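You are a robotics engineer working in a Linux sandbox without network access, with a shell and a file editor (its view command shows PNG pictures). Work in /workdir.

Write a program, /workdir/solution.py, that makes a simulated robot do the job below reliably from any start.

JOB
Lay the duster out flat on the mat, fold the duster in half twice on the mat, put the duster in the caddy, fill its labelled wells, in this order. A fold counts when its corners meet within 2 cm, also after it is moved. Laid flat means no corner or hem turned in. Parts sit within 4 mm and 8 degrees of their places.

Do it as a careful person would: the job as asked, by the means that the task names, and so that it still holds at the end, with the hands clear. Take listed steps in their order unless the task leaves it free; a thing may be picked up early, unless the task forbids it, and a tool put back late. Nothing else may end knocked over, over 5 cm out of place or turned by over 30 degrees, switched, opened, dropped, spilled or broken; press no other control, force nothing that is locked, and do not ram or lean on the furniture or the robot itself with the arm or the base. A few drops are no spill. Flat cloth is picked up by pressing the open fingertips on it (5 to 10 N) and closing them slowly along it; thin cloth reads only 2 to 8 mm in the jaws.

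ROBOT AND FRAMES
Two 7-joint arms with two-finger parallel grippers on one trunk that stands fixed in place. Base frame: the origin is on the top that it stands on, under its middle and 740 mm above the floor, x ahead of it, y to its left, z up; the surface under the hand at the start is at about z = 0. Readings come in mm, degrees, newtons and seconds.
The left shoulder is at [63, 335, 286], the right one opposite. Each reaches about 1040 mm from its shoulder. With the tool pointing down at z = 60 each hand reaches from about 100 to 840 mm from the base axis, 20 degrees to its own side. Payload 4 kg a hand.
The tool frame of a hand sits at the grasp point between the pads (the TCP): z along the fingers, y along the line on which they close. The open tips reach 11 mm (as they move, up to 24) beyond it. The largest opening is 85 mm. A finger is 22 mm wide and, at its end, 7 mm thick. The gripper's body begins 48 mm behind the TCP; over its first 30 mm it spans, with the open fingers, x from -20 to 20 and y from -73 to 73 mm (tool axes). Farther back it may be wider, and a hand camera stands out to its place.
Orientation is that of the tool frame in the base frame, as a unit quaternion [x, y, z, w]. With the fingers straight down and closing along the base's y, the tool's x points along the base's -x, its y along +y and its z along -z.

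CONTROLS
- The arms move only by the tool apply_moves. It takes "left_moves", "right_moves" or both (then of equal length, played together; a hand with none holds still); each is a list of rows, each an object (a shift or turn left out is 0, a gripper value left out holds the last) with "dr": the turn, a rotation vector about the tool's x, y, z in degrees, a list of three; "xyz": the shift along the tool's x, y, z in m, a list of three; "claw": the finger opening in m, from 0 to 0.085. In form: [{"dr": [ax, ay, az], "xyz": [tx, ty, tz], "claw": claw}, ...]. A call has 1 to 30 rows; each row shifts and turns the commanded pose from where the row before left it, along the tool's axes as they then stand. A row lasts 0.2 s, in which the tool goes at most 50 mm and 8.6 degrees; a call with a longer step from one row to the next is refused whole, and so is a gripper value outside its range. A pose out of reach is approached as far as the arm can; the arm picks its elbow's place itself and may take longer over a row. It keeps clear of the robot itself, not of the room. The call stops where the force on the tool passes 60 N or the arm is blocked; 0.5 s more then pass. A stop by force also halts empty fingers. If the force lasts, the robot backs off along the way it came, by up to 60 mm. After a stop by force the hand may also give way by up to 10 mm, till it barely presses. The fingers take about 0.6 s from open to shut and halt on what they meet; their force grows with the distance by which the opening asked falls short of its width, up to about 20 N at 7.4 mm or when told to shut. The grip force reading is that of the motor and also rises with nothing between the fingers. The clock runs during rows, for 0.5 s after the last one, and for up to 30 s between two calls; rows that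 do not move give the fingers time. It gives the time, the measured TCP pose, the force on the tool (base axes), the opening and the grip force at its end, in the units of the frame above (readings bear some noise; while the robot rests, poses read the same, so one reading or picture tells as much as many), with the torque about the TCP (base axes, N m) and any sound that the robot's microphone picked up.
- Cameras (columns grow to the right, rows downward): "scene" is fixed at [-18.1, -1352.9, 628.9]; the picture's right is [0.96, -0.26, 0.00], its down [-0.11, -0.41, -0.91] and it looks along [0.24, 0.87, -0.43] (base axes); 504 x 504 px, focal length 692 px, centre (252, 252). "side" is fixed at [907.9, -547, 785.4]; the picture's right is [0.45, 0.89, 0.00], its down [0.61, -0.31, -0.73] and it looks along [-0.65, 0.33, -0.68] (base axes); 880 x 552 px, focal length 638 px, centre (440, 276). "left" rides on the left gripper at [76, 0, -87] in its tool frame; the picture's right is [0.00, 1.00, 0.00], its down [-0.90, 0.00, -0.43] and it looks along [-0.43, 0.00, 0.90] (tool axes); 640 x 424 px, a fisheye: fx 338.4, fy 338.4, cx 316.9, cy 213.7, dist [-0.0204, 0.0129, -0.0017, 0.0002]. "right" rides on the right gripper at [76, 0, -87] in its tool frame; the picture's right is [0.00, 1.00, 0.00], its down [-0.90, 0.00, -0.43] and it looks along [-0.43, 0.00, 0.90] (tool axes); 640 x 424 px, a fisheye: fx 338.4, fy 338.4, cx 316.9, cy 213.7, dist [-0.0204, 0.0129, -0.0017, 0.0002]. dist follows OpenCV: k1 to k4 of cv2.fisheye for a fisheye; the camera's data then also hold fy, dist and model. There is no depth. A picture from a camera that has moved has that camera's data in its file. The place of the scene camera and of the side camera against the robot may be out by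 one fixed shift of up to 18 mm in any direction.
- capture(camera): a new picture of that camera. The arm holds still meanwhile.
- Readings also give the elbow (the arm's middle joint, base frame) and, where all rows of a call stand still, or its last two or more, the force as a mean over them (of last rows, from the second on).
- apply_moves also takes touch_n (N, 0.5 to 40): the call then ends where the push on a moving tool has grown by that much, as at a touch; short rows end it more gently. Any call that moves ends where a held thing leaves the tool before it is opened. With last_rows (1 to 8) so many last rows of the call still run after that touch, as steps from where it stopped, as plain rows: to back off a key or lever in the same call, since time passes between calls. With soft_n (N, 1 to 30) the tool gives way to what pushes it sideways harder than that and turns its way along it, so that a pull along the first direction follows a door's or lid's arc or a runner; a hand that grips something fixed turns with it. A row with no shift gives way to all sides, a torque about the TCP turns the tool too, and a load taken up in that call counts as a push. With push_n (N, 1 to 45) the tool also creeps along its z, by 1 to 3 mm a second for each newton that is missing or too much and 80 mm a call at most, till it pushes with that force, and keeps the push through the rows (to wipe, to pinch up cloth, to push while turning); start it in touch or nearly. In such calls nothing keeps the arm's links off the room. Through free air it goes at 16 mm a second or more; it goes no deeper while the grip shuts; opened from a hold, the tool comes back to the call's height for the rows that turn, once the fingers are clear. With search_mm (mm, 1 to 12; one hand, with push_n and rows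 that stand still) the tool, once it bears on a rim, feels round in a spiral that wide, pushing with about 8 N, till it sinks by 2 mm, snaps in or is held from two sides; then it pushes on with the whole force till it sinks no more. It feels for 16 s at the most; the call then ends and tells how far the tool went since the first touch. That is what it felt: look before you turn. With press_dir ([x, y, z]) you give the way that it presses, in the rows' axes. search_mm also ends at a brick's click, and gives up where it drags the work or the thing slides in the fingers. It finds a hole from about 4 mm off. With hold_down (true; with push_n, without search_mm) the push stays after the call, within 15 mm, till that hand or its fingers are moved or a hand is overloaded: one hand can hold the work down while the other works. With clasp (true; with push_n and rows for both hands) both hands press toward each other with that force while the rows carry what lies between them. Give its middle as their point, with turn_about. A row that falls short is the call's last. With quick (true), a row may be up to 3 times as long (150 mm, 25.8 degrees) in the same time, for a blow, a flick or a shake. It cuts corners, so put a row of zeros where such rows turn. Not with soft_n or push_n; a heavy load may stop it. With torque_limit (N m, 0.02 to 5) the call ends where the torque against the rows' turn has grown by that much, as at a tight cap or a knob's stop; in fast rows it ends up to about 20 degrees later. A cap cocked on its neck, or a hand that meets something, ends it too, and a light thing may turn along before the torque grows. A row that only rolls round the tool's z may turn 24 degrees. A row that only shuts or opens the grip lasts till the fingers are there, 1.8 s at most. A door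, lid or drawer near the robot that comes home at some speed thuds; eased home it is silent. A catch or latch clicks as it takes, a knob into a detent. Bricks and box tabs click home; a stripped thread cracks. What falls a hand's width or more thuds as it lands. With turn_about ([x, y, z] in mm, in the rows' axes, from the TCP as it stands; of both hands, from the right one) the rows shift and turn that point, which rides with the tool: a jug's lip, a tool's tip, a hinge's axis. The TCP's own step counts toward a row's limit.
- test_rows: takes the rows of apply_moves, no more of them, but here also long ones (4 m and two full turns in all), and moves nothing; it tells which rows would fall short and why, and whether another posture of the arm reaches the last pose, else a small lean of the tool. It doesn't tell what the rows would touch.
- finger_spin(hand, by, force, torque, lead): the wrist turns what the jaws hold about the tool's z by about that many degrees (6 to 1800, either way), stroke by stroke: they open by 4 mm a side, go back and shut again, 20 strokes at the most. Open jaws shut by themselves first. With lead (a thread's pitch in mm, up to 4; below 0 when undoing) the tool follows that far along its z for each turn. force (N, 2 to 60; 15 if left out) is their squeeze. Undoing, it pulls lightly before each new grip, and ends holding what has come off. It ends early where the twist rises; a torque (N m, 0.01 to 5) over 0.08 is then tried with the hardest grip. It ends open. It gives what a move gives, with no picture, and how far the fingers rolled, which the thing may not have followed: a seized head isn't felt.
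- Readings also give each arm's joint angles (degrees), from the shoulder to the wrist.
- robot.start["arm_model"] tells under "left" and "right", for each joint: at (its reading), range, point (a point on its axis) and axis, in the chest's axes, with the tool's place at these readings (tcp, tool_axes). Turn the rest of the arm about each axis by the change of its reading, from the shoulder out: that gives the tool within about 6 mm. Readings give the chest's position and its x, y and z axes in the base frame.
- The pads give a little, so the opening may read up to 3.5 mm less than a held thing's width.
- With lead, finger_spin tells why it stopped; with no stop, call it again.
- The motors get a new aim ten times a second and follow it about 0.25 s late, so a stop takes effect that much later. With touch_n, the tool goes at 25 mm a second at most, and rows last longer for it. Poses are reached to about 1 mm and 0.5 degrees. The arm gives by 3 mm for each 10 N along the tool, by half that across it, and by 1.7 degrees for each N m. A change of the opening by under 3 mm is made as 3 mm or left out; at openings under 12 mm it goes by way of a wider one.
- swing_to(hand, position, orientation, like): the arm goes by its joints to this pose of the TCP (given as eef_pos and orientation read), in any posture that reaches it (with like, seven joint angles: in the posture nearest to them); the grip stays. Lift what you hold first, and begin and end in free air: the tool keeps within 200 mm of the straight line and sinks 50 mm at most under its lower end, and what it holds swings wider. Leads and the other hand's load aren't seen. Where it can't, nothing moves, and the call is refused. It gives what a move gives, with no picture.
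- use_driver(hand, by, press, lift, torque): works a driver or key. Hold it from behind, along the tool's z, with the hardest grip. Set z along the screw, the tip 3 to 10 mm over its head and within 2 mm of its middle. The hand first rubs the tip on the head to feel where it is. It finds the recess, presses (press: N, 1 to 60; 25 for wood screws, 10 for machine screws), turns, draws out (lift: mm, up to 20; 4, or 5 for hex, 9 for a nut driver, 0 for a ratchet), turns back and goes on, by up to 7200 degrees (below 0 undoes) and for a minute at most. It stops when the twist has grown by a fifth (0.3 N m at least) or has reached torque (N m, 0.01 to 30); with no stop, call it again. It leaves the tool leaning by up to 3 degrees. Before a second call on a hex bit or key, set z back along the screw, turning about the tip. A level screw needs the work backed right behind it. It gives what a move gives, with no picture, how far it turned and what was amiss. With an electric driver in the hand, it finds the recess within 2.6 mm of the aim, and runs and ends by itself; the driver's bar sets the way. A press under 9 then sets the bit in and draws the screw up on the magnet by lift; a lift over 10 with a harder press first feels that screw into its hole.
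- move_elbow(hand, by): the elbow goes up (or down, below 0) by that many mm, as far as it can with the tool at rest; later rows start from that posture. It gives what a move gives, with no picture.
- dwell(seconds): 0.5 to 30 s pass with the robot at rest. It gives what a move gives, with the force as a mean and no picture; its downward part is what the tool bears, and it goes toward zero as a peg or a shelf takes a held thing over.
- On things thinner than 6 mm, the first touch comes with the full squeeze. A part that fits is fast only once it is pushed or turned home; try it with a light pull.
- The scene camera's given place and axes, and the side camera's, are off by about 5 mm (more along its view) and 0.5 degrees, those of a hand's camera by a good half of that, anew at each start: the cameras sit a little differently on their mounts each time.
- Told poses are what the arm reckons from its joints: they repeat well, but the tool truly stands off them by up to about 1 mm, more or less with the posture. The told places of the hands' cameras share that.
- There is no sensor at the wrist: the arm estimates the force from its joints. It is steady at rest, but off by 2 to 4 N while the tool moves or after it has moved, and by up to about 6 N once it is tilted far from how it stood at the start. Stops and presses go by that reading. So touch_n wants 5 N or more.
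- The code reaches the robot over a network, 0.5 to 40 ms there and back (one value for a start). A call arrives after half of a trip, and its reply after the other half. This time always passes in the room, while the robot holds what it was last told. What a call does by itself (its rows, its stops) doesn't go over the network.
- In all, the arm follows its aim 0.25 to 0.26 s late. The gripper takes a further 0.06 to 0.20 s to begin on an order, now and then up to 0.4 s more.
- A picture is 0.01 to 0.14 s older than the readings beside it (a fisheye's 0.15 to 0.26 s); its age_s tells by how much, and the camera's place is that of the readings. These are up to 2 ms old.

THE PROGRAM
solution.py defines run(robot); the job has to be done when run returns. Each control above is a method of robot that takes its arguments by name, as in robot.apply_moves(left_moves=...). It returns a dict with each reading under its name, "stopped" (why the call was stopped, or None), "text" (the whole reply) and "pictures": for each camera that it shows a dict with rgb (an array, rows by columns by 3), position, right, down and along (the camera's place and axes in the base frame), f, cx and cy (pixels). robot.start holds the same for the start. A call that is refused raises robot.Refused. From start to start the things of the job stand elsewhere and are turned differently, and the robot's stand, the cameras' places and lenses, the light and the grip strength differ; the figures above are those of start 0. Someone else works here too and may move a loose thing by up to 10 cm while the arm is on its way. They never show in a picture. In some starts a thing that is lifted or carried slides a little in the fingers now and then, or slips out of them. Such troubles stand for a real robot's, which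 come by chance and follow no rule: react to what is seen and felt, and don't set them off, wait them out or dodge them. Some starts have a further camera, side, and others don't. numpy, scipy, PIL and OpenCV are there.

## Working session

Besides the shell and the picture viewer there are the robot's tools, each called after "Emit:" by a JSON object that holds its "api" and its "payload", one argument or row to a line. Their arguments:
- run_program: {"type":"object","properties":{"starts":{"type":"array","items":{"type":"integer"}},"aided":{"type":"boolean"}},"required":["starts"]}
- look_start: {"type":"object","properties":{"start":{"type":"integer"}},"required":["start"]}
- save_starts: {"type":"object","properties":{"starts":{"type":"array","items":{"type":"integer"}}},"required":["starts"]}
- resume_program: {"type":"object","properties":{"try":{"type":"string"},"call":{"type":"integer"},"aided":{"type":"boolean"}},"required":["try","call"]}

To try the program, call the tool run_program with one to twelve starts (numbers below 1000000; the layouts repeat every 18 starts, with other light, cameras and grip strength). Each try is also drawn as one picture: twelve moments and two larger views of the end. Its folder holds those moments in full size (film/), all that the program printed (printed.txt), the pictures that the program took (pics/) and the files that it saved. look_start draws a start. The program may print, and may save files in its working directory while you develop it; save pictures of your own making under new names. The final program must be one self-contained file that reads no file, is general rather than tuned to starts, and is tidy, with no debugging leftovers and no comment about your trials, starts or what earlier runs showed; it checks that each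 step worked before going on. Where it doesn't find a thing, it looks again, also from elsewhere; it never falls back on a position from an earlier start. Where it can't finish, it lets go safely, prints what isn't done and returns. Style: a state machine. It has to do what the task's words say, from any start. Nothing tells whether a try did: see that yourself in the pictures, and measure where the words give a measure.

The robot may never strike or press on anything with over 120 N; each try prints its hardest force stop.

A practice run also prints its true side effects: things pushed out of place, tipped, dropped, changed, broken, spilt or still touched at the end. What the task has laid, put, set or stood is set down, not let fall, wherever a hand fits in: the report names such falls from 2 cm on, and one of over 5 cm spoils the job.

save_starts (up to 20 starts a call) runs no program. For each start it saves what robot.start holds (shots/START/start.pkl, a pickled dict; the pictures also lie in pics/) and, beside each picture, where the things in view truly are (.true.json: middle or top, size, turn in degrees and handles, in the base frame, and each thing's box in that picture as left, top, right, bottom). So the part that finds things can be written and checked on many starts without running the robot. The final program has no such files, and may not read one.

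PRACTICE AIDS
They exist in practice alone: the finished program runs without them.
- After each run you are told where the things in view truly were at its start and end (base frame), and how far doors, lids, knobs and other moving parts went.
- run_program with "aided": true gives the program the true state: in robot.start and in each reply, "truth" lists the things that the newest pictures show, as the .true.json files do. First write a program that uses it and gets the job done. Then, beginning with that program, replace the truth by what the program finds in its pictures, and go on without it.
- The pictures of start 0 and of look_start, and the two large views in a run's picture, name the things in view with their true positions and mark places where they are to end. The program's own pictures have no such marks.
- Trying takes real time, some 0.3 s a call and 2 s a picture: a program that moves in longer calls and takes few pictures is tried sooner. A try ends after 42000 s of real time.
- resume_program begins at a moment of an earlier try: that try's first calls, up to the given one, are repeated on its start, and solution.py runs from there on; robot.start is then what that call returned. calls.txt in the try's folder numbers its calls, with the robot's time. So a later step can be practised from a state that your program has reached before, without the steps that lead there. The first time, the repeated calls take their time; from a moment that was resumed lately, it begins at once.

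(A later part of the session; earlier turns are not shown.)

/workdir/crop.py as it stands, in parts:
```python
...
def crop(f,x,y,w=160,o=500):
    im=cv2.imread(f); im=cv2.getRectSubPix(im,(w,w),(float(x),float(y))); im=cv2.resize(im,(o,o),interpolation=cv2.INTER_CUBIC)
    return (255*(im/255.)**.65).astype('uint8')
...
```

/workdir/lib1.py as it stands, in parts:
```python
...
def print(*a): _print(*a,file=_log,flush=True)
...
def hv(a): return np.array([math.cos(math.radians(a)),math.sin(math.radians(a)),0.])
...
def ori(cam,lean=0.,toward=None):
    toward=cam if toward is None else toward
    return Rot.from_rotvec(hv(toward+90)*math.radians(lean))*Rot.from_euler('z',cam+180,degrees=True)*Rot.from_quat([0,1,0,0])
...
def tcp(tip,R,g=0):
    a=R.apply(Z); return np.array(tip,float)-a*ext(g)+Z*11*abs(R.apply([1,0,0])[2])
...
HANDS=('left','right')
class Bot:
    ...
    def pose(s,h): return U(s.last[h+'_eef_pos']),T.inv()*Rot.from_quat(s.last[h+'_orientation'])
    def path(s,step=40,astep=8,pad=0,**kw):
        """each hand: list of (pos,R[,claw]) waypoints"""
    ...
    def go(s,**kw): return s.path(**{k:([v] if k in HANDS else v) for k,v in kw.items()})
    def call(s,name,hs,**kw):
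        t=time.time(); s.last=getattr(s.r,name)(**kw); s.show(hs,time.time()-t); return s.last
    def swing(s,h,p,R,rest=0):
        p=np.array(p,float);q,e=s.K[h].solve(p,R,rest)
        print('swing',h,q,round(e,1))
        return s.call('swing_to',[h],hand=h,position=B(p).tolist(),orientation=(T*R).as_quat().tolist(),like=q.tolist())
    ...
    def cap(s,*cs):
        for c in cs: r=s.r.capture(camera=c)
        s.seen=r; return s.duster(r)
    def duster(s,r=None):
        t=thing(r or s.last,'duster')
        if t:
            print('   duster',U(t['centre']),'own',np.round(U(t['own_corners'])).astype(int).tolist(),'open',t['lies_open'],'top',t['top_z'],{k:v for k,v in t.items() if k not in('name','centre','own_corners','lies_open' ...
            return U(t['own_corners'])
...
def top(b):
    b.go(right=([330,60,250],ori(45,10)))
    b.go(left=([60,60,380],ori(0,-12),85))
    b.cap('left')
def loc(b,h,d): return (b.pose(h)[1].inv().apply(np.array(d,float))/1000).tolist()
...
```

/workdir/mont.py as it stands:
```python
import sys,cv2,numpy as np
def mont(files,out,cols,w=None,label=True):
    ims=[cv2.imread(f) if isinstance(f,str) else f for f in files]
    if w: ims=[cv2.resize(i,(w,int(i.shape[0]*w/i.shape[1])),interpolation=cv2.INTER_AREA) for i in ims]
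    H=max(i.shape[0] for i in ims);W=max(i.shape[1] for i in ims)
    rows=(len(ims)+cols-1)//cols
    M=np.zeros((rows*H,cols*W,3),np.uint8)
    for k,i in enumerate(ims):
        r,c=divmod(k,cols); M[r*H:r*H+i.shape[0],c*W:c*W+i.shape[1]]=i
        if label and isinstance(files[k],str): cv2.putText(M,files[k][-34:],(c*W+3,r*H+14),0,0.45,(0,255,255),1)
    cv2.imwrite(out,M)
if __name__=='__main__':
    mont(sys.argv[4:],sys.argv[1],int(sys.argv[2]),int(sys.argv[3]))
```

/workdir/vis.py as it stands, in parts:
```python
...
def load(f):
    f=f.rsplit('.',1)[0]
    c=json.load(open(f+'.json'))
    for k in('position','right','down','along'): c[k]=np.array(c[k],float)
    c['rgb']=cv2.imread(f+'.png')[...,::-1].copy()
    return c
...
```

```bash
cd /workdir && cat e11.py && echo ------------- && cat e18.py && echo ------------- && cat e24.py && echo ------------- && cat e22.py && echo ------------- && cat e23.py
```

```text
def run(robot):
    b=Bot(robot)
    c=b.duster(robot.start)
    t=[t for t in robot.start['truth'] if t['name']=='caddy' and 'top' in t][0]
    m=U(t['top']);a=(t['yaw']+45+45)%90-45
    n=hv(a);e=hv(a+90)
    def tr(p): return np.array([(p-m)@n,(p-m)@e])
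    pl=m+n*(-112+17)+e*(tr(c[3])[1]-15); pr=m+n*(tr(c[0])[0]+18)+e*(-112+27)
    RL=ori(a,-22); RR=ori(a-30,10,a)
    b.swing('right',pr+Z*200,RR)
    b.pinch('right',pr,RR,op=24,hover=60)
    b.cap('right')
    b.swing('left',pl+[-80,30,200],RL)
    b.pinch('left',pl,RL,op=26,hover=60)
    assert b.last['right_finger_gap']>.8
    b.go(left=(pl+Z*100,None),right=(pr+Z*100,None),step=25)
    L=[];Rr=[]
    for m,a,S,RL,RR in[([370,-60,230],-90,220,ori(0,-22),ori(-30,10,0)),([300,40,360],-70,270,ori(15,-18),ori(10,5,0)),([230,150,420],-40,285,ori(40,-12),ori(60,0)),([110,270,420],0,295,ori(70,10,0),ori(110,0))]:
        l,r=pair(m,a,S);L.append((l,RL));Rr.append((r,RR))
    b.path(left=L,right=Rr,step=30,pad=3)
    b.cap('scene','side','right')
    L=[];Rr=[]
    for m,RL,RR in[([100,280,365],ori(70,10,0),ori(110,0)),([95,225,320],ori(70,10,0),ori(110,5)),([85,45,170],ori(70,20,0),ori(90,20,45))]:
        l,r=pair(m,0,295);L.append((l,RL));Rr.append((r,RR))
    b.path(left=L,right=Rr,step=25)
    b.cap('side')
    RL=ori(70,15,30);RR=ori(60,35,45)
    b.go(left=(tcp([-65,-108,12],RL),RL),right=(tcp([230,-100,12],RR),RR),step=20)
    b.go(left=(None,None,35),right=(None,None,35),pad=1)
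    b.go(left=(b.pose('left')[0]+[10,10,120],None,60),right=(b.pose('right')[0]+[10,10,120],None,60))
    top(b)
-------------
def named(c):
    m=c.mean(0);return [c[np.argmax((c-m)@hv(a))]*[1,1,0] for a in(-135,-45,45,135)]
def run(robot):
    b=Bot(robot)
    A,Bc,C,D=named(b.duster(robot.start))
    l0=(A+D)/2;r0=(Bc+C)/2;a=hd(r0-l0);m=(l0+r0)/2
    l0,r0=pair(m,a,262)
    R=ori(a)
    b.go(left=(l0+[20,20,170],R,36),right=(r0+Z*150,R,36))
    b.path(left=[(tcp(l0+Z*6,R,36),R)],right=[(tcp(r0+Z*6,R,36),R)])
    rows=[{}]*3+[{'claw':g/1000} for g in(31,26,21,16,12,0)]+[{}]*4
    b.call('apply_moves',HANDS,left_moves=rows,right_moves=rows,push_n=6);b.duster()
    b.cap('left','right')
    def W(*ws):
        o={'left':[],'right':[]}
        for u,v,z in ws:
            l,r=pair([u,v,z],0,258);o['left'].append((tcp(l,R),R));o['right'].append((tcp(r,R),R))
        return o
    b.path(**W((m[0]+5,m[1],100),(m[0]+8,m[1],195)),step=20)
    b.cap('side','right')
    b.path(**W((m[0]+8,25,190),(m[0]+5,75,135),(m[0]-3,150,65),(m[0]-8,212,12)),step=20)
    b.cap('side')
    b.go(left=(None,None,40),right=(None,None,40),pad=1);b.duster()
    b.go(left=(b.pose('left')[0]+[0,0,80],None,60),right=(b.pose('right')[0]+[0,0,80],None,60))
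    top(b)
-------------
def named(c):
    m=c.mean(0);return [c[np.argmax((c-m)@hv(a))]*[1,1,0] for a in(-135,-45,45,135)]
def run(robot):
    b=Bot(robot)
    A,Bc,C,D=named(b.duster(robot.start))
    l0=(A+D)/2;r0=(Bc+C)/2;a=hd(r0-l0);m=(l0+r0)/2
    l0,r0=pair(m,a,262)
    R=ori(a)
    b.go(left=(l0+[20,20,170],R,36),right=(r0+Z*150,R,36))
    b.path(left=[(tcp(l0+Z*6,R,36),R)],right=[(tcp(r0+Z*6,R,36),R)])
    rows=[{}]*3+[{'claw':g/1000} for g in(31,26,21,16,12,0)]+[{}]*2
    b.call('apply_moves',HANDS,left_moves=rows,right_moves=rows,push_n=6);b.duster()
    def W(*ws):
        o={'left':[],'right':[]}
        for u,v,z in ws:
            l,r=pair([u,v,z],0,258);o['left'].append((tcp(l,R),R));o['right'].append((tcp(r,R),R))
        return o
    b.path(**W((m[0]+5,m[1],100),(95,m[1]+20,200),(95,290,195)),step=25);b.duster()
    b.path(**W((95,235,160),(95,170,110),(95,110,55),(95,62,14)),step=20)
    b.cap('side')
    b.go(left=(None,None,40),right=(None,None,40),pad=1);b.duster()
    b.go(left=(b.pose('left')[0]+[0,0,80],None,60),right=(b.pose('right')[0]+[0,0,80],None,60))
    top(b)
-------------
def run(robot):
    b=Bot(robot)
    c=b.duster(robot.start)
    RL=ori(90,10);RR=ori(90)
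    def W(*ws,op=0,c=None):
        o={'left':[],'right':[]}
        for u,v,z in ws:
            l,r=pair([u,v,z],-90,S);o['left'].append((tcp(l,RL,op),RL,c));o['right'].append((tcp(r,RR,op),RR,c))
        return o
    b.go(left=([77,230,150],RL,op),right=([130,50,150],RR,op))
    b.path(**W((u0,141,60),(u0,141,9),op=op))
    if mid:
        rows=[{}]*3+[{'claw':g/1000} for g in np.linspace(op,mid,7)[1:]]
        b.call('apply_moves',HANDS,left_moves=rows,right_moves=rows,push_n=push);b.duster()
        b.path(**W((u0,141,rise),op=mid));b.duster()
        b.cap('right')
        b.go(left=(None,None,0),right=(None,None,0),pad=2);b.duster()
    else:
        rows=[{}]*3+[{'claw':g/1000} for g in list(range(op-6,11,-6))+[0]]+[{}]*3
        b.call('apply_moves',HANDS,left_moves=rows,right_moves=rows,push_n=push);b.duster()
    b.cap('right')
    b.path(**W((u0,141,100),(u0,141,195)),step=20)
    b.cap('side','right')
    b.path(**W((250,141,190),(185,141,155),(115,141,105),(45,141,50),(-10,141,16)),step=20)
    b.cap('side')
    b.go(left=(None,None,45),right=(None,None,45),pad=1);b.duster()
    b.go(left=(b.pose('left')[0]+[0,14,80],None,60),right=(b.pose('right')[0]+[0,0,80],None,60))
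    top(b)
-------------
def run(robot):
    b=Bot(robot)
    c=b.duster(robot.start)
    b.go(left=([-150,230,420],ori(0,-10),85))
    Oc=np.array([-24,230,0]);out=135
    R=ori(45,-6,out)
    b.go(right=(Oc+[30,-30,130],R,50))
    b.cap('right')
    edgegrip(b,'right',Oc,out,R,50,38,zs=8)
    b.cap('right')
    p=Oc-hv(out)*38
    def W(*ws): return [(tcp(w[:3],ori(*w[3:])),ori(*w[3:])) for w in ws]
    b.path(right=W((p[0],p[1],60,45),(60,140,170,45),(110,90,260,45)),step=20)
    b.cap('side','left')
    b.path(right=W((250,0,270,-50),(360,30,265,-146)),step=25)
    b.cap('side','right')
    m=np.array([497,-100,0]);d=hv(-56)
    ws=[]
    for s,z,l in[(-190,250,0),(-120,215,5),(-40,160,15),(30,95,25),(92,30,35)]:
        q=m+d*s;ws.append((q[0],q[1],z,-146,l,-56))
    b.path(right=W(*ws),step=20)
    b.cap('side','right')
    b.go(right=(None,None,30),pad=1);b.duster()
    b.go(right=(b.pose('right')[0]+[15,-20,80],None,60))
    b.go(right=([470,-60,260],ori(-146)))
    b.cap('side','right')
```

```bash
cd /workdir && cat last.sh && cat e26.py && echo ---- && cat e25.py && cat vis.py && cat crop.py && ls runs && ls shots/4 shots/4/pics
```

```text
D=${1:-$(ls -d runs/* | tail -1)}; echo $D; cat $D/log.txt | tail -${2:-70} | cut -c1-190
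python3 - $D <<'P'
import sys,glob,cv2,os,re
from mont import mont
D=sys.argv[1]
fs=[f for f in sorted(glob.glob(D+'/pics/*.png')) if '/000_' not in f][-12:]
ims=[]
for f in fs:
    im=cv2.imread(f);h,w=im.shape[:2]
    if h==w: im=im[h//6:h//6+w*2//3]
    im=cv2.resize(im,(500,332),interpolation=cv2.INTER_AREA); cv2.putText(im,os.path.basename(f),(3,14),0,.45,(0,255,255)); ims.append(im)
if ims: mont(ims,'v/a.png',min(3,len(ims)))
P
def run(robot):
    b=Bot(robot)
    c=b.duster(robot.start)
    P0=np.array([271,222,0.]);P1=np.array([-84,218,0.]);M0=np.array([270,46,0.]);M1=np.array([-86,46,0.])
    RL=ori(135,8,45);RR=ori(45,5,-45)
    b.go(right=([260,50,150],RR,36))
    b.swing('left',[255,215,150],RL)
    edgegrip(b,'left',P0,45,RL,40,33,zs=4)
    edgegrip(b,'right',M0,-45,RR,36,29,zs=4)
    b.cap('left','right')
    l0=P0-hv(45)*33;l1=P1-hv(135)*33;r0=M0-hv(-45)*29;r1=M1-hv(-135)*29
    L=[];Rr=[]
    for s,z,ll,lr in[(.08,40,8,4),(.3,105,8,0),(.5,130,10,0),(.72,105,15,4),(.92,45,22,9),(1,12,25,12)]:
        RL=ori(135-90*s,ll,45+55*min(1,2*s));RR=ori(45+90*s,lr,-45 if s<.5 else 0)
        L.append((tcp(l0+(l1-l0)*s+Z*z,RL),RL));Rr.append((tcp(r0+(r1-r0)*s+Z*z,RR),RR))
    b.path(left=L[:3],right=Rr[:3],step=20)
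    b.cap('side')
    b.path(left=L[3:],right=Rr[3:],step=20)
    b.cap('side','left')
    b.go(left=(None,None,30),right=(None,None,24),pad=1);b.duster()
    pl=b.pose('left')[0];pr=b.pose('right')[0]
    b.path(left=[(pl+hv(135)*15+Z*10,None),(pl+hv(120)*20+Z*80,None)],right=[(pr+Z*10,None),(pr+[15,0,80],None)])
    b.cap('left','right')
    b.go(right=([330,60,250],ori(45,10)),left=([0,200,250],ori(0)))
    top(b)
----
def run(robot):
    b=Bot(robot)
    c=b.duster(robot.start)
    b.go(right=([330,-60,300],ori(45,10)))
    def trial(h,p,out,cam,op,inset,lean=7,push=6):
        R=ori(cam,lean,out);p=np.array([*p,0.])
        b.go(**{h:(p+Z*150,R,op)})
        print('TRIAL',h,p,op,inset)
        edgegrip(b,h,p,out,R,op,inset,push=push,zs=4)
        b.cap(h)
        q=b.pose(h)[0]
        b.go(**{h:(q+Z*50-hv(out)*20,None)},step=15);b.cap(h)
        b.go(**{h:(q+Z*5,None)},step=15)
        b.go(**{h:(None,None,30)},pad=1)
        b.go(**{h:(q+Z*120,None,50)});b.duster()
    trial('left',(271,222),45,-45,40,33)
    trial('left',(92,226),90,0,42,36)
    b.go(left=([-100,150,420],ori(-20,-10)))
    b.go(right=([100,150,200],ori(45)))
    trial('right',(-84,218),135,45,36,30)
import json,numpy as np,cv2,math
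from lib0 import uv,touv,S2
def load(f):
    f=f.rsplit('.',1)[0]
    c=json.load(open(f+'.json'))
    for k in('position','right','down','along'): c[k]=np.array(c[k],float)
    c['rgb']=cv2.imread(f+'.png')[...,::-1].copy()
    return c
def project(c,P):
    d=np.asarray(P,float)-c['position']
    x,y,z=d@c['right'],d@c['down'],d@c['along']
    if c.get('model')=='fisheye':
        r=np.hypot(x,y)+1e-9; th=np.arctan2(r,z); k=c['dist']; t2=th*th
        s=th*(1+t2*(k[0]+t2*(k[1]+t2*(k[2]+t2*k[3]))))/r
        return np.stack([c['cx']+c['f']*x*s,c['cy']+c['fy']*y*s],-1)
    return np.stack([c['cx']+c['f']*x/z,c['cy']+c['f']*y/z],-1)
def ray(c,px):
    px=np.asarray(px,float)
    x=(px[...,0]-c['cx'])/c['f']; y=(px[...,1]-c['cy'])/c.get('fy',c['f'])
    if c.get('model')=='fisheye':
        rd=np.hypot(x,y)+1e-12; th=rd.copy(); k=c['dist']
        for _ in range(8):
            t2=th*th; th=rd/(1+t2*(k[0]+t2*(k[1]+t2*(k[2]+t2*k[3]))))
        x,y,z=x/rd*np.sin(th),y/rd*np.sin(th),np.cos(th)
    else: z=np.ones_like(x)
    d=x[...,None]*c['right']+y[...,None]*c['down']+z[...,None]*c['along']
    return d/np.linalg.norm(d,axis=-1,keepdims=True)
def hit(c,px,z):
    d=ray(c,px); return c['position']+d*((z-c['position'][2])/d[...,2])[...,None]
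def ortho(c,z=0,u0=-450,u1=850,v0=-300,v1=500,s=1.,grid=True):
    U,V=np.meshgrid(np.arange(u0,u1,1/s),np.arange(v1,v0,-1/s))
    P=np.stack([110+(U+V)*S2,-103+(V-U)*S2,np.full(U.shape,float(z))],-1)
    p=project(c,P).astype(np.float32)
    im=cv2.remap(c['rgb'][...,::-1].copy(),p[...,0],p[...,1],cv2.INTER_CUBIC)
    if grid:
        for u in range(-400,900,100):
            x=int((u-u0)*s); cv2.line(im,(x,0),(x,im.shape[0]),(120,120,0),1); cv2.putText(im,str(u),(x+2,12),0,.4,(0,255,255))
        for v in range(-300,600,100):
            y=int((v1-v)*s); cv2.line(im,(0,y),(im.shape[1],y),(120,120,0),1); cv2.putText(im,str(v),(2,y-2),0,.4,(0,255,255))
    return im
import cv2,sys
from mont import mont
from vis import *
from lib0 import uv
def crop(f,x,y,w=160,o=500):
    im=cv2.imread(f); im=cv2.getRectSubPix(im,(w,w),(float(x),float(y))); im=cv2.resize(im,(o,o),interpolation=cv2.INTER_CUBIC)
    return (255*(im/255.)**.65).astype('uint8')
def at(f,u,v,z=5,w=160,o=500):
    c=load(f);x,y=project(c,np.array([110+(u+v)*S2,-103+(v-u)*S2,z]));return crop(f,x,y,w,o)
002_start4
003_start4
004_start4
005_start4
006_start4
007_start4
008_start4
009_start4
010_start4
011_start4
012_start4
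013_start4
014_start4
015_start4
016_start4
017_start4
018_start4
019_start4
020_start4
021_start4
022_start4
023_start4
024_start4
025_start4
026_start4
027_start4
028_start4
029_start4
030_start4
031_start4
032_start4
033_start4
shots/4:
pics
start.pkl

shots/4/pics:
000_left.json
000_left.png
000_left.true.json
000_right.json
000_right.png
000_right.true.json
000_scene.json
000_scene.png
000_scene.true.json
000_side.json
000_side.png
000_side.true.json
```

View /workdir/start0/pics/000_side.png

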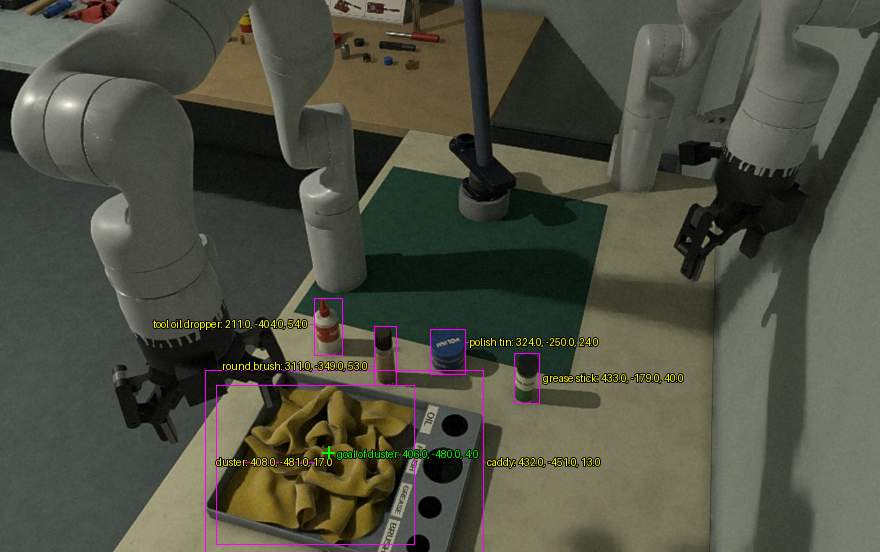

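View /workdir/start0/pics/000_scene.png

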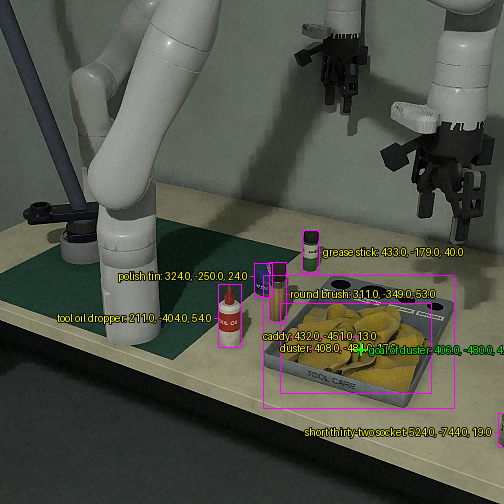

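```bash
cd /workdir && python3 -c "
import json
d=json.load(open('shots/4/pics/000_side.true.json'))
for t in d if isinstance(d,list) else d.values(): print(json.dumps(t)[:700])
"; sh last.sh runs/028_start4 30; ls runs/028_start4 runs/028_start4/pics; cat runs/028_start4/printed.txt | tail -20
```

```text
0.0
[{"name": "duster", "centre": [393.0, -526.0, 17.0], "corners": [[247.0, -512.0, 12.0], [364.0, -676.0, 5.0], [510.0, -551.0, 5.0], [402.0, -381.0, 5.0]], "top_z": 55.0, "own_corners": [[247.0, -512.0, 12.0], [364.0, -676.0, 5.0], [498.0, -587.0, 5.0], [402.0, -381.0, 5.0]], "lies_open": 0.34, "box": [206, 369, 459, 545]}, {"name": "mat", "top": [110.0, -103.0, 2.0], "size": [464.0, 464.0], "yaw": 45.0}, {"name": "caddy", "top": [391.0, -525.0, 4.0], "size": [224.0, 224.0], "yaw": 34.0}, {"name": "caddy", "centre": [423.0, -503.0, 13.0], "size": [232.0, 310.0, 26.0], "yaw": -56.0, "tilt": 0, "foot_top_z": [0.0, 26.0], "box": [192, 352, 533, 552]}, {"name": "tool oil dropper", "centre": [174.
runs/028_start4
   duster [ 72.1 134.4   5. ] own [[256, 49, 13], [251, 56, 1], [-103, 54, 3], [-96, 48, 7]] open 0.51 top 18.0 {}
t=157.3 rt=2 l [ 77.6 230.6 149.2] F=[0.8, 0.1, -0.2] gap=54.3 g=0.0 J=[ 49  26   8 106 -18  50 -75] elb=[-157  263  664] 
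t=157.3 rt=2 r [129.8  50.3 148.3] F=[1.3, -0.9, 0.0] gap=54.3 g=0.1 J=[  6  10 -42 134  11  39 -12] elb=[ 175 -144  701] 
t=158.8 rt=2 l [ 76.1 208.7  30.8] F=[0.8, 1.1, 1.6] gap=54.3 g=0.1 J=[ 48  39   3 112 -24  30 -70] elb=[-75 261 612] 
t=158.8 rt=2 r [76.8 76.7 29.3] F=[-0.1, -0.9, 0.6] gap=54.3 g=0.1 J=[ 42  32 -17 138  39  14 -49] elb=[141  27 643] 
t=163.2 rt=19 l [ 77.4 208.1  29.3] F=[-0.2, 0.6, 6.7] gap=16.0 g=1.7 J=[ 48  40   3 112 -24  31 -70] elb=[-74 262 610] 
t=163.2 rt=19 r [75.9 77.2 28.4] F=[-1.3, -0.2, 6.5] gap=14.8 g=3.0 J=[ 42  32 -16 138  39  14 -49] elb=[141  27 642] 
   duster [ 72.1 132.9   5. ] own [[235, 44, 15], [231, 49, 3], [-84, 50, 3], [-77, 45, 7]] open 0.46 top 26.0 {}
t=163.9 rt=4 l [ 74.5 209.4  32.5] F=[1.5, 0.3, -0.7] gap=15.7 g=0.1 J=[ 48  39   4 112 -24  31 -70] elb=[-77 260 613] 
t=163.9 rt=4 r [76.4 76.7 31.4] F=[-1.2, 0.0, -0.5] gap=13.7 g=0.0 J=[ 42  32 -17 137  38  15 -49] elb=[143  25 644] 
   duster [ 72.8 133.6   5. ] own [[240, 49, 14], [235, 53, 3], [-84, 50, 3], [-77, 45, 7]] open 0.46 top 28.0 {}
   duster [ 72.8 133.6   5. ] own [[240, 49, 14], [235, 53, 3], [-84, 50, 3], [-77, 45, 7]] open 0.46 top 28.0 {}
t=169.9 rt=31 l [ 74.5 208.7  33.1] F=[0.2, -1.1, -0.1] gap=8.4 g=20.1 J=[ 48  39   3 112 -24  31 -70] elb=[-78 261 613] 
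t=169.9 rt=31 r [76.7 76.9 31.7] F=[0.0, 1.0, 1.2] gap=5.3 g=5.1 J=[ 42  32 -17 137  38  15 -49] elb=[142  25 644] 
   duster [ 75.  132.9   5. ] own [[239, 51, 15], [236, 55, 3], [-78, 46, 3], [-69, 40, 7]] open 0.45 top 28.0 {}
   duster [ 75.  132.9   5. ] own [[239, 51, 15], [236, 55, 3], [-78, 46, 3], [-69, 40, 7]] open 0.45 top 28.0 {}
t=172.4 rt=13 l [ 76.4 209.4 220.2] F=[1.5, 2.4, -2.5] gap=7.3 g=18.3 J=[ 53  20  10 100 -15  62 -82] elb=[-197  256  680] 
t=172.4 rt=13 r [ 75.   77.1 218.7] F=[-1.9, -3.1, 0.5] gap=4.8 g=4.2 J=[ 14   5 -43 121   4  56 -15] elb=[ 148 -172  705] 
   duster [ 72.8 139.3 122. ] own [[83, 49, 36], [69, 69, 25], [60, 69, 29], [58, 54, 43]] open 0.07 top 214.0 {}
t=178.3 rt=30 l [-10.  209.7  42.2] F=[0.6, -0.1, 0.0] gap=7.6 g=18.6 J=[ 45  32  -1 128 -27  22 -66] elb=[-118  275  642] 
t=178.3 rt=30 r [-10.6  76.1  40.7] F=[-0.1, -0.7, 1.9] gap=4.8 g=4.1 J=[ 57  32 -19 132  29  20 -55] elb=[ 86  21 644] 
   duster [ 55.9 139.3   8. ] own [[153, 48, 9], [155, 67, 4], [144, 74, 3], [127, 54, 3]] open 0.25 top 36.0 {}
t=179.7 rt=4 l [-10.  209.7  42.2] F=[0.7, 0.6, 0.0] gap=45.6 g=0.1 J=[ 46  32  -1 128 -26  21 -67] elb=[-119  273  643] 
t=179.7 rt=4 r [-10.5  75.9  40.8] F=[-0.8, -1.4, 1.4] gap=44.8 g=0.0 J=[ 57  32 -19 132  29  20 -55] elb=[ 86  21 645] 
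   duster [ 55.2 138.6   7. ] own [[153, 48, 8], [155, 67, 4], [144, 74, 3], [127, 54, 3]] open 0.27 top 37.0 {}
t=180.8 rt=1 l [ -9.8 223.9 122.3] F=[-0.1, 1.2, -0.6] gap=60.5 g=0.0 J=[ 49  20   6 124 -19  38 -72] elb=[-197  267  681] 
t=180.8 rt=1 r [-10.1  75.7 120. ] F=[0.2, -0.6, 0.2] gap=60.8 g=0.1 J=[ 46  20 -31 127  17  36 -44] elb=[128 -53 681] 
t=184.0 rt=2 r [329.7  63.3 250.6] F=[-0.7, -0.4, 0.8] gap=60.8 g=0.1 J=[ -3  15 -11 102   2  74  -8] elb=[ 208 -130  693] 
t=187.0 rt=2 l [ 61.3  59.5 379.9] F=[-0.6, 0.7, 3.1] gap=85.1 g=0.0 J=[ 68  12 -12  81   9  78 -35] elb=[-257  242  697] 
   duster [ 55.2 138.6   7. ] own [[153, 48, 8], [155, 67, 4], [144, 74, 3], [127, 54, 3]] open 0.27 top 37.0 {}
runs/028_start4:
calls.txt
film
film.png
log.txt
pics
printed.txt
solution.py

runs/028_start4/pics:
105_left.json
105_left.png
111_right.json
111_right.png
113_right.json
113_right.png
116_side.json
116_side.png
117_right.json
117_right.png
119_side.json
119_side.png
125_left.json
125_left.png
```

View /workdir/v/a.png

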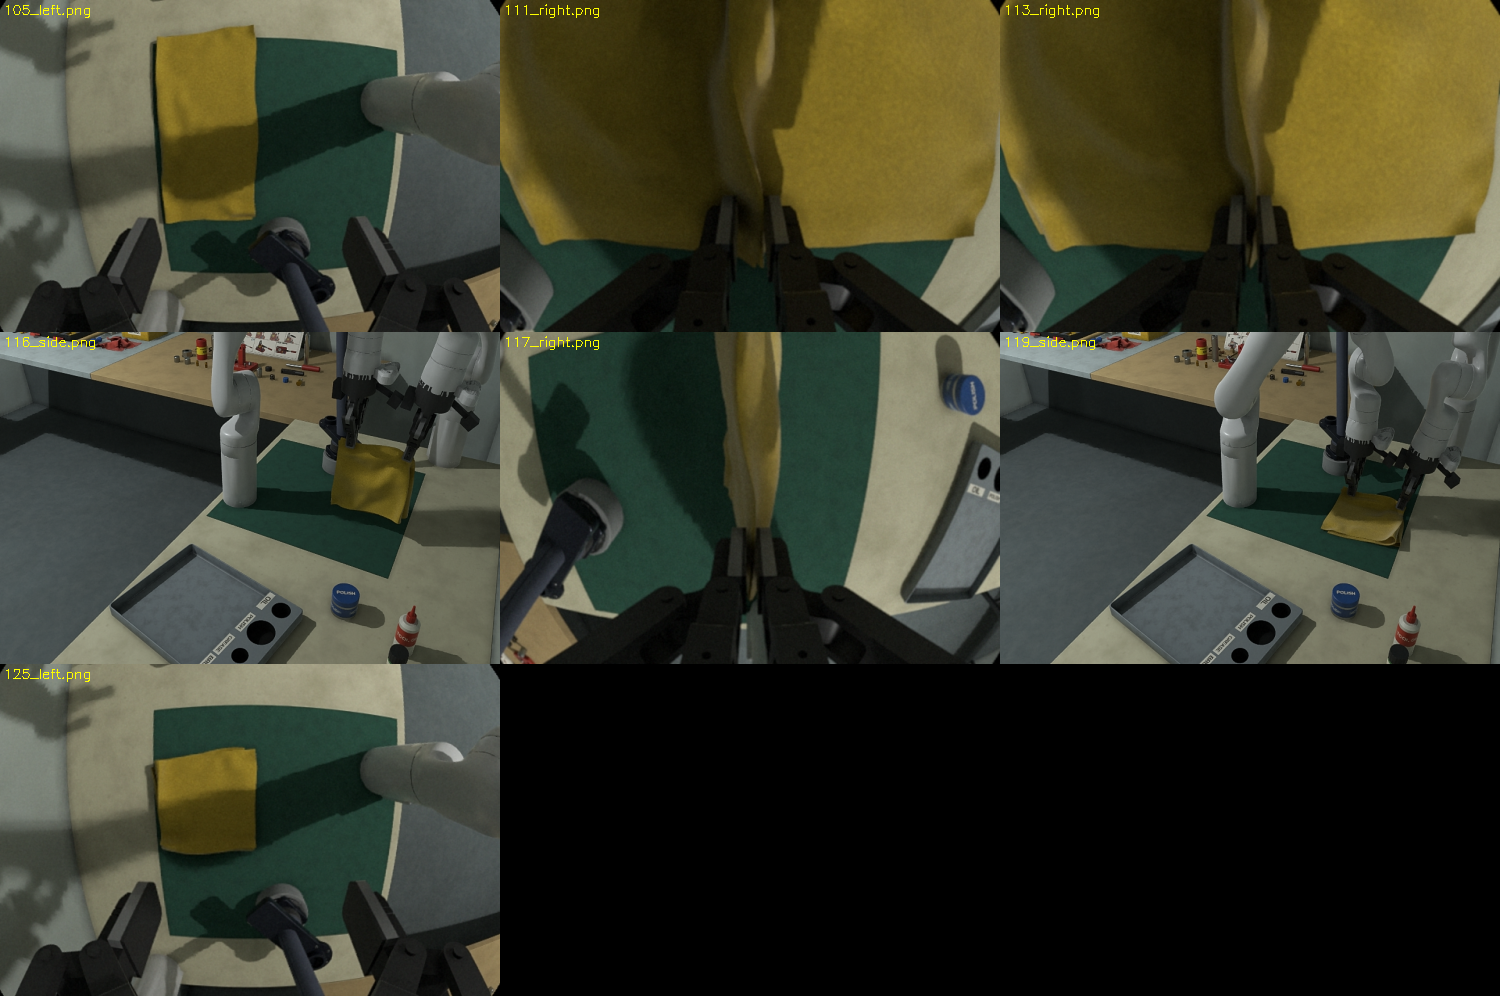

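```bash
cd /workdir && cat > e27.py <<'E'
def run(robot):
    b=Bot(robot)
    c=b.duster(robot.start)
    RL=ori(90,8);RR=ori(90)
    op=60;ue=268;ins=49
    def W(*ws,op=0,c=None):
        o={'left':[],'right':[]}
        for u,z in ws:
            o['left'].append((tcp([u,205,z],RL,op),RL,c));o['right'].append((tcp([u,70,z],RR,op),RR,c))
        return o
    u0=ue-ins+op/2
    b.go(right=([u0,50,150],RR,op))
    b.swing('left',[u0,225,150],RL)
    b.path(**W((u0,50),(u0,8),op=op,c=op))
    rows={h:[{}]*3 for h in HANDS};g0=op
    for g in list(range(op-6,11,-6))+[0]:
        for h in HANDS: rows[h].append({'claw':g/1000,'xyz':loc(b,h,hv(180)*(g0-g)/2)})
        g0=g
    b.call('apply_moves',HANDS,left_moves=rows['left']+[{}]*3,right_moves=rows['right']+[{}]*3,push_n=6);b.duster()
    b.cap('left','right')
    a=ue-ins;e=-84+45
    b.path(**W((a-25,35),(a-80,88),((a+e)/2,118)),step=20)
    b.cap('side','left')
    b.path(**W((e+80,92),(e+25,45),(e,20)),step=20)
    b.cap('side','left','right')
    b.go(left=(None,None,30),right=(None,None,30),pad=1);b.duster()
    b.cap('left')
    b.go(left=(b.pose('left')[0]+[0,10,80],None),right=(b.pose('right')[0]+[10,5,80],None))
    b.cap('left','right')
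    b.go(right=([330,60,250],ori(45,10)),left=([0,200,250],ori(0)))
    top(b)
E
cat lib1.py e27.py > solution.py
```

```text
(no output)
```

Emit:
{"api": "resume_program", "payload": {
  "try": "031_start4",
  "call": 73,
  "aided": true
}}

```text
start 4: the program ran to its end; ended at 182 s after 22 calls; force stops 0; side effects: none; picture: runs/034_start4/film.png
truly, at the start (base frame, mm): duster middle [393.0, -526.0, 17.0], its own corners [[247.0, -512.0, 12.0], [364.0, -676.0, 5.0], [498.0, -587.0, 5.0], [402.0, -381.0, 5.0]], 34% lying open; mat top [110.0, -103.0, 2.0], turned 45.0 degrees; caddy top [391.0, -525.0, 4.0], turned 34.0 degrees; caddy middle [423.0, -503.0, 13.0], turned -56.0 degrees; tool oil dropper middle [174.0, -436.0, 54.0], turned -32.0 degrees; polish tin middle [396.0, -254.0, 23.0], turned 71.0 degrees; grease stick middle [266.0, -404.0, 40.0], turned 110.0 degrees; round brush middle [287.0, -322.0, 53.0], turned -50.0 degrees; deep twenty-four socket middle [585.0, -682.0, 33.0], turned -57.0 degrees; spark plug socket middle [641.0, -623.0, 32.0], turned -66.0 degrees; short thirty-two socket middle [524.0, -744.0, 19.0], turned 151.0 degrees; tall socket extension middle [639.0, -740.0, 63.0], turned -75.0 degrees; deep eighteen socket middle [576.0, -797.0, 33.0], turned 165.0 degrees; drive adaptor middle [705.0, -565.0, 20.0], turned -58.0 degrees; deep twenty-seven socket middle [699.0, -679.0, 33.0], turned -60.0 degrees; short twenty-four socket middle [756.0, -619.0, 19.0], turned 175.0 degrees
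truly, at the end (base frame, mm): duster middle [218.0, -19.0, 9.0], its own corners [[282.0, -125.0, 3.0], [217.0, 104.0, 20.0], [212.0, 115.0, 4.0], [210.0, 109.0, 3.0]], 29% lying open; mat top [110.0, -103.0, 2.0], turned 45.0 degrees; caddy top [391.0, -525.0, 4.0], turned 34.0 degrees; caddy middle [423.0, -503.0, 13.0], turned -56.0 degrees; tool oil dropper middle [601.0, -171.0, 54.0], turned 146.0 degrees; polish tin middle [488.0, -234.0, 23.0], turned 67.0 degrees; grease stick middle [652.0, -227.0, 40.0], turned -96.0 degrees; round brush middle [708.0, -276.0, 53.0], turned 85.0 degrees
```

```bash
cd /workdir && sh last.sh
```

```text
runs/034_start4
   duster [ 88.4 136.5   5. ] own [[274, 217, 1], [264, 226, 11], [-84, 221, 4], [-84, 214, 3]] open 0.51 top 20.0 {}
t=159.3 rt=2 r [250.6  49.8 149.8] F=[0.3, -0.8, -0.1] gap=60.5 g=0.0 J=[-20  15 -45 129  16  42   9] elb=[ 224 -158  693] 
swing left [ 45.1  45.8  -0.1  67.3  -8.6  67.2 -86.8] 0.0
t=163.6 rt=3 l [248.5 224.9 150.2] F=[-0.5, 1.5, -0.4] gap=85.1 g=0.1 J=[ 46  46   2  68 -10  67 -86] elb=[-40 272 580] 
t=165.3 rt=2 l [249.3 208.4  27.4] F=[0.5, 0.8, -0.7] gap=60.5 g=0.0 J=[ 47  55   0  73 -10  52 -86] elb=[  2 265 528] 
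t=165.3 rt=2 r [249.3  70.   26.4] F=[0.6, -0.9, -0.1] gap=60.8 g=0.1 J=[  5  34 -20 134  41  17 -16] elb=[281 -21 635] 
t=168.8 rt=20 l [221.7 207.2  29.8] F=[0.6, -0.5, 5.6] gap=2.8 g=6.9 J=[ 47  51  -1  81 -10  47 -85] elb=[-13 266 549] 
t=168.8 rt=20 r [220.4  71.2  28.5] F=[1.8, -2.0, 7.8] gap=2.0 g=7.4 J=[ 12  33 -18 136  40  15 -21] elb=[253  -8 640] 
   duster [ 89.1 137.2   6. ] own [[234, 216, 4], [223, 218, 17], [-76, 228, 4], [-77, 220, 3]] open 0.48 top 31.0 {}
   duster [ 89.1 137.2   6. ] own [[234, 216, 4], [223, 218, 17], [-76, 228, 4], [-77, 220, 3]] open 0.48 top 31.0 {}
t=171.3 rt=12 l [ 88.5 208.9 140. ] F=[-0.3, -1.0, 0.4] gap=2.8 g=6.4 J=[ 47  28  -1 104 -10  49 -86] elb=[-142  271  657] 
t=171.3 rt=12 r [ 89.1  69.6 140.9] F=[0.4, -0.6, 0.5] gap=2.0 g=6.6 J=[ 17  15 -41 131  15  39 -25] elb=[ 178 -109  694] 
   duster [ 56.6 134.4  27. ] own [[214, 107, 3], [89, 221, 127], [-78, 228, 4], [-78, 221, 3]] open 0.37 top 142.0 {}
t=173.8 rt=11 l [-39.7 208.7  46. ] F=[-0.5, -0.1, 1.1] gap=2.8 g=6.6 J=[ 44  30  -6 132 -16  19 -79] elb=[-132  281  651] 
t=173.8 rt=11 r [-39.   70.5  43.4] F=[0.1, -1.0, 0.3] gap=2.0 g=7.2 J=[ 59  32 -23 130  33  22 -65] elb=[ 76  23 642] 
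   duster [ 17.  135.8  10. ] own [[136, 105, 3], [-39, 220, 33], [-78, 228, 4], [-78, 220, 3]] open 0.28 top 47.0 {}
t=175.9 rt=9 l [-39.7 208.8  46.1] F=[-0.1, -0.6, 0.9] gap=29.7 g=0.0 J=[ 43  30  -7 133 -16  18 -79] elb=[-133  283  651] 
t=175.9 rt=9 r [-40.   70.8  44.4] F=[-0.5, -1.5, -0.1] gap=30.0 g=0.0 J=[ 59  32 -23 130  33  22 -65] elb=[ 76  22 643] 
   duster [ 17.  135.8   9. ] own [[138, 105, 3], [-38, 221, 25], [-79, 228, 4], [-79, 221, 3]] open 0.28 top 33.0 {}
   duster [ 17.  135.8   9. ] own [[138, 105, 3], [-38, 221, 25], [-79, 228, 4], [-79, 221, 3]] open 0.28 top 33.0 {}
t=177.0 rt=4 l [-38.9 218.4 126.6] F=[1.0, -0.2, -0.2] gap=29.7 g=0.1 J=[ 44  17  -3 128 -12  36 -82] elb=[-221  278  689] 
t=177.0 rt=4 r [-30.3  75.4 124.3] F=[-0.2, -0.9, 0.3] gap=30.0 g=0.1 J=[ 45  22 -37 126  21  38 -53] elb=[131 -42 678] 
   duster [ 17.  135.8   9. ] own [[137, 106, 3], [-71, 222, 20], [-82, 226, 4], [-79, 221, 3]] open 0.29 top 33.0 {}
t=180.1 rt=2 l [  0.5 199.1 250.1] F=[-0.5, 0.3, 0.4] gap=29.7 g=0.0 J=[ 41  11 -19 106   4  64 -16] elb=[-265  282  700] 
t=180.1 rt=2 r [330.6  61.3 249.4] F=[-0.5, -0.9, 0.1] gap=30.0 g=0.1 J=[-10  15 -19 102   4  74 -10] elb=[ 219 -138  692] 
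t=180.8 rt=0 r [330.1  60.5 250.6] F=[-0.3, -0.6, 0.3] gap=30.0 g=0.1 J=[-10  15 -19 102   4  73 -10] elb=[ 214 -141  693] 
t=182.4 rt=1 l [ 59.   60.  380.4] F=[-0.6, 1.8, 1.8] gap=85.1 g=0.2 J=[ 58  13 -25  81  12  78 -38] elb=[-252  257  697] 
   duster [ 17.  135.8   9. ] own [[137, 106, 3], [-71, 222, 20], [-82, 226, 4], [-79, 221, 3]] open 0.29 top 33.0 {}
```

View /workdir/v/a.png

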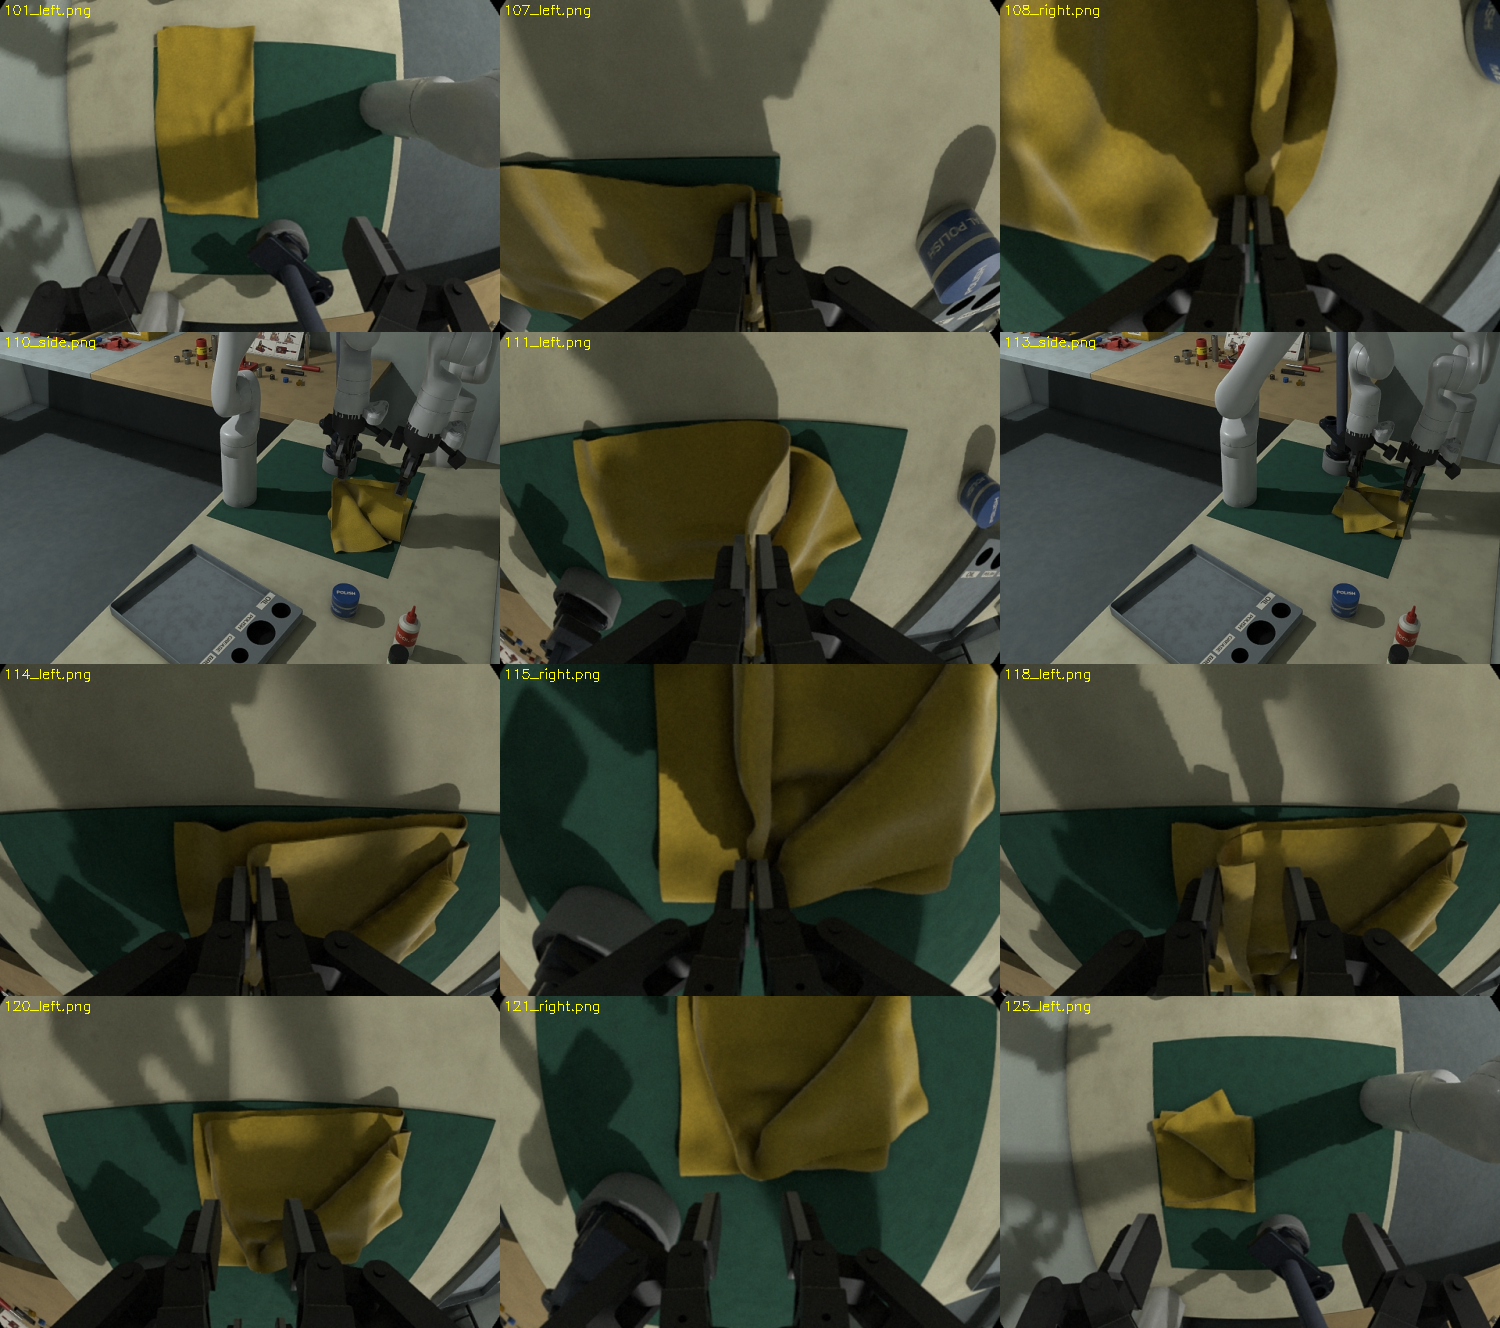

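```bash
cd /workdir && python3 -c "
from crop import *
from mont import mont
D='runs/034_start4/pics/'
mont([crop(D+'107_left.png',317,270,130,600),crop(D+'108_right.png',325,220,200,600),crop(D+'114_left.png',317,250,160,600),crop(D+'118_left.png',317,270,200,600)],'v/a.png',2)"
```

```text
(no output)
```

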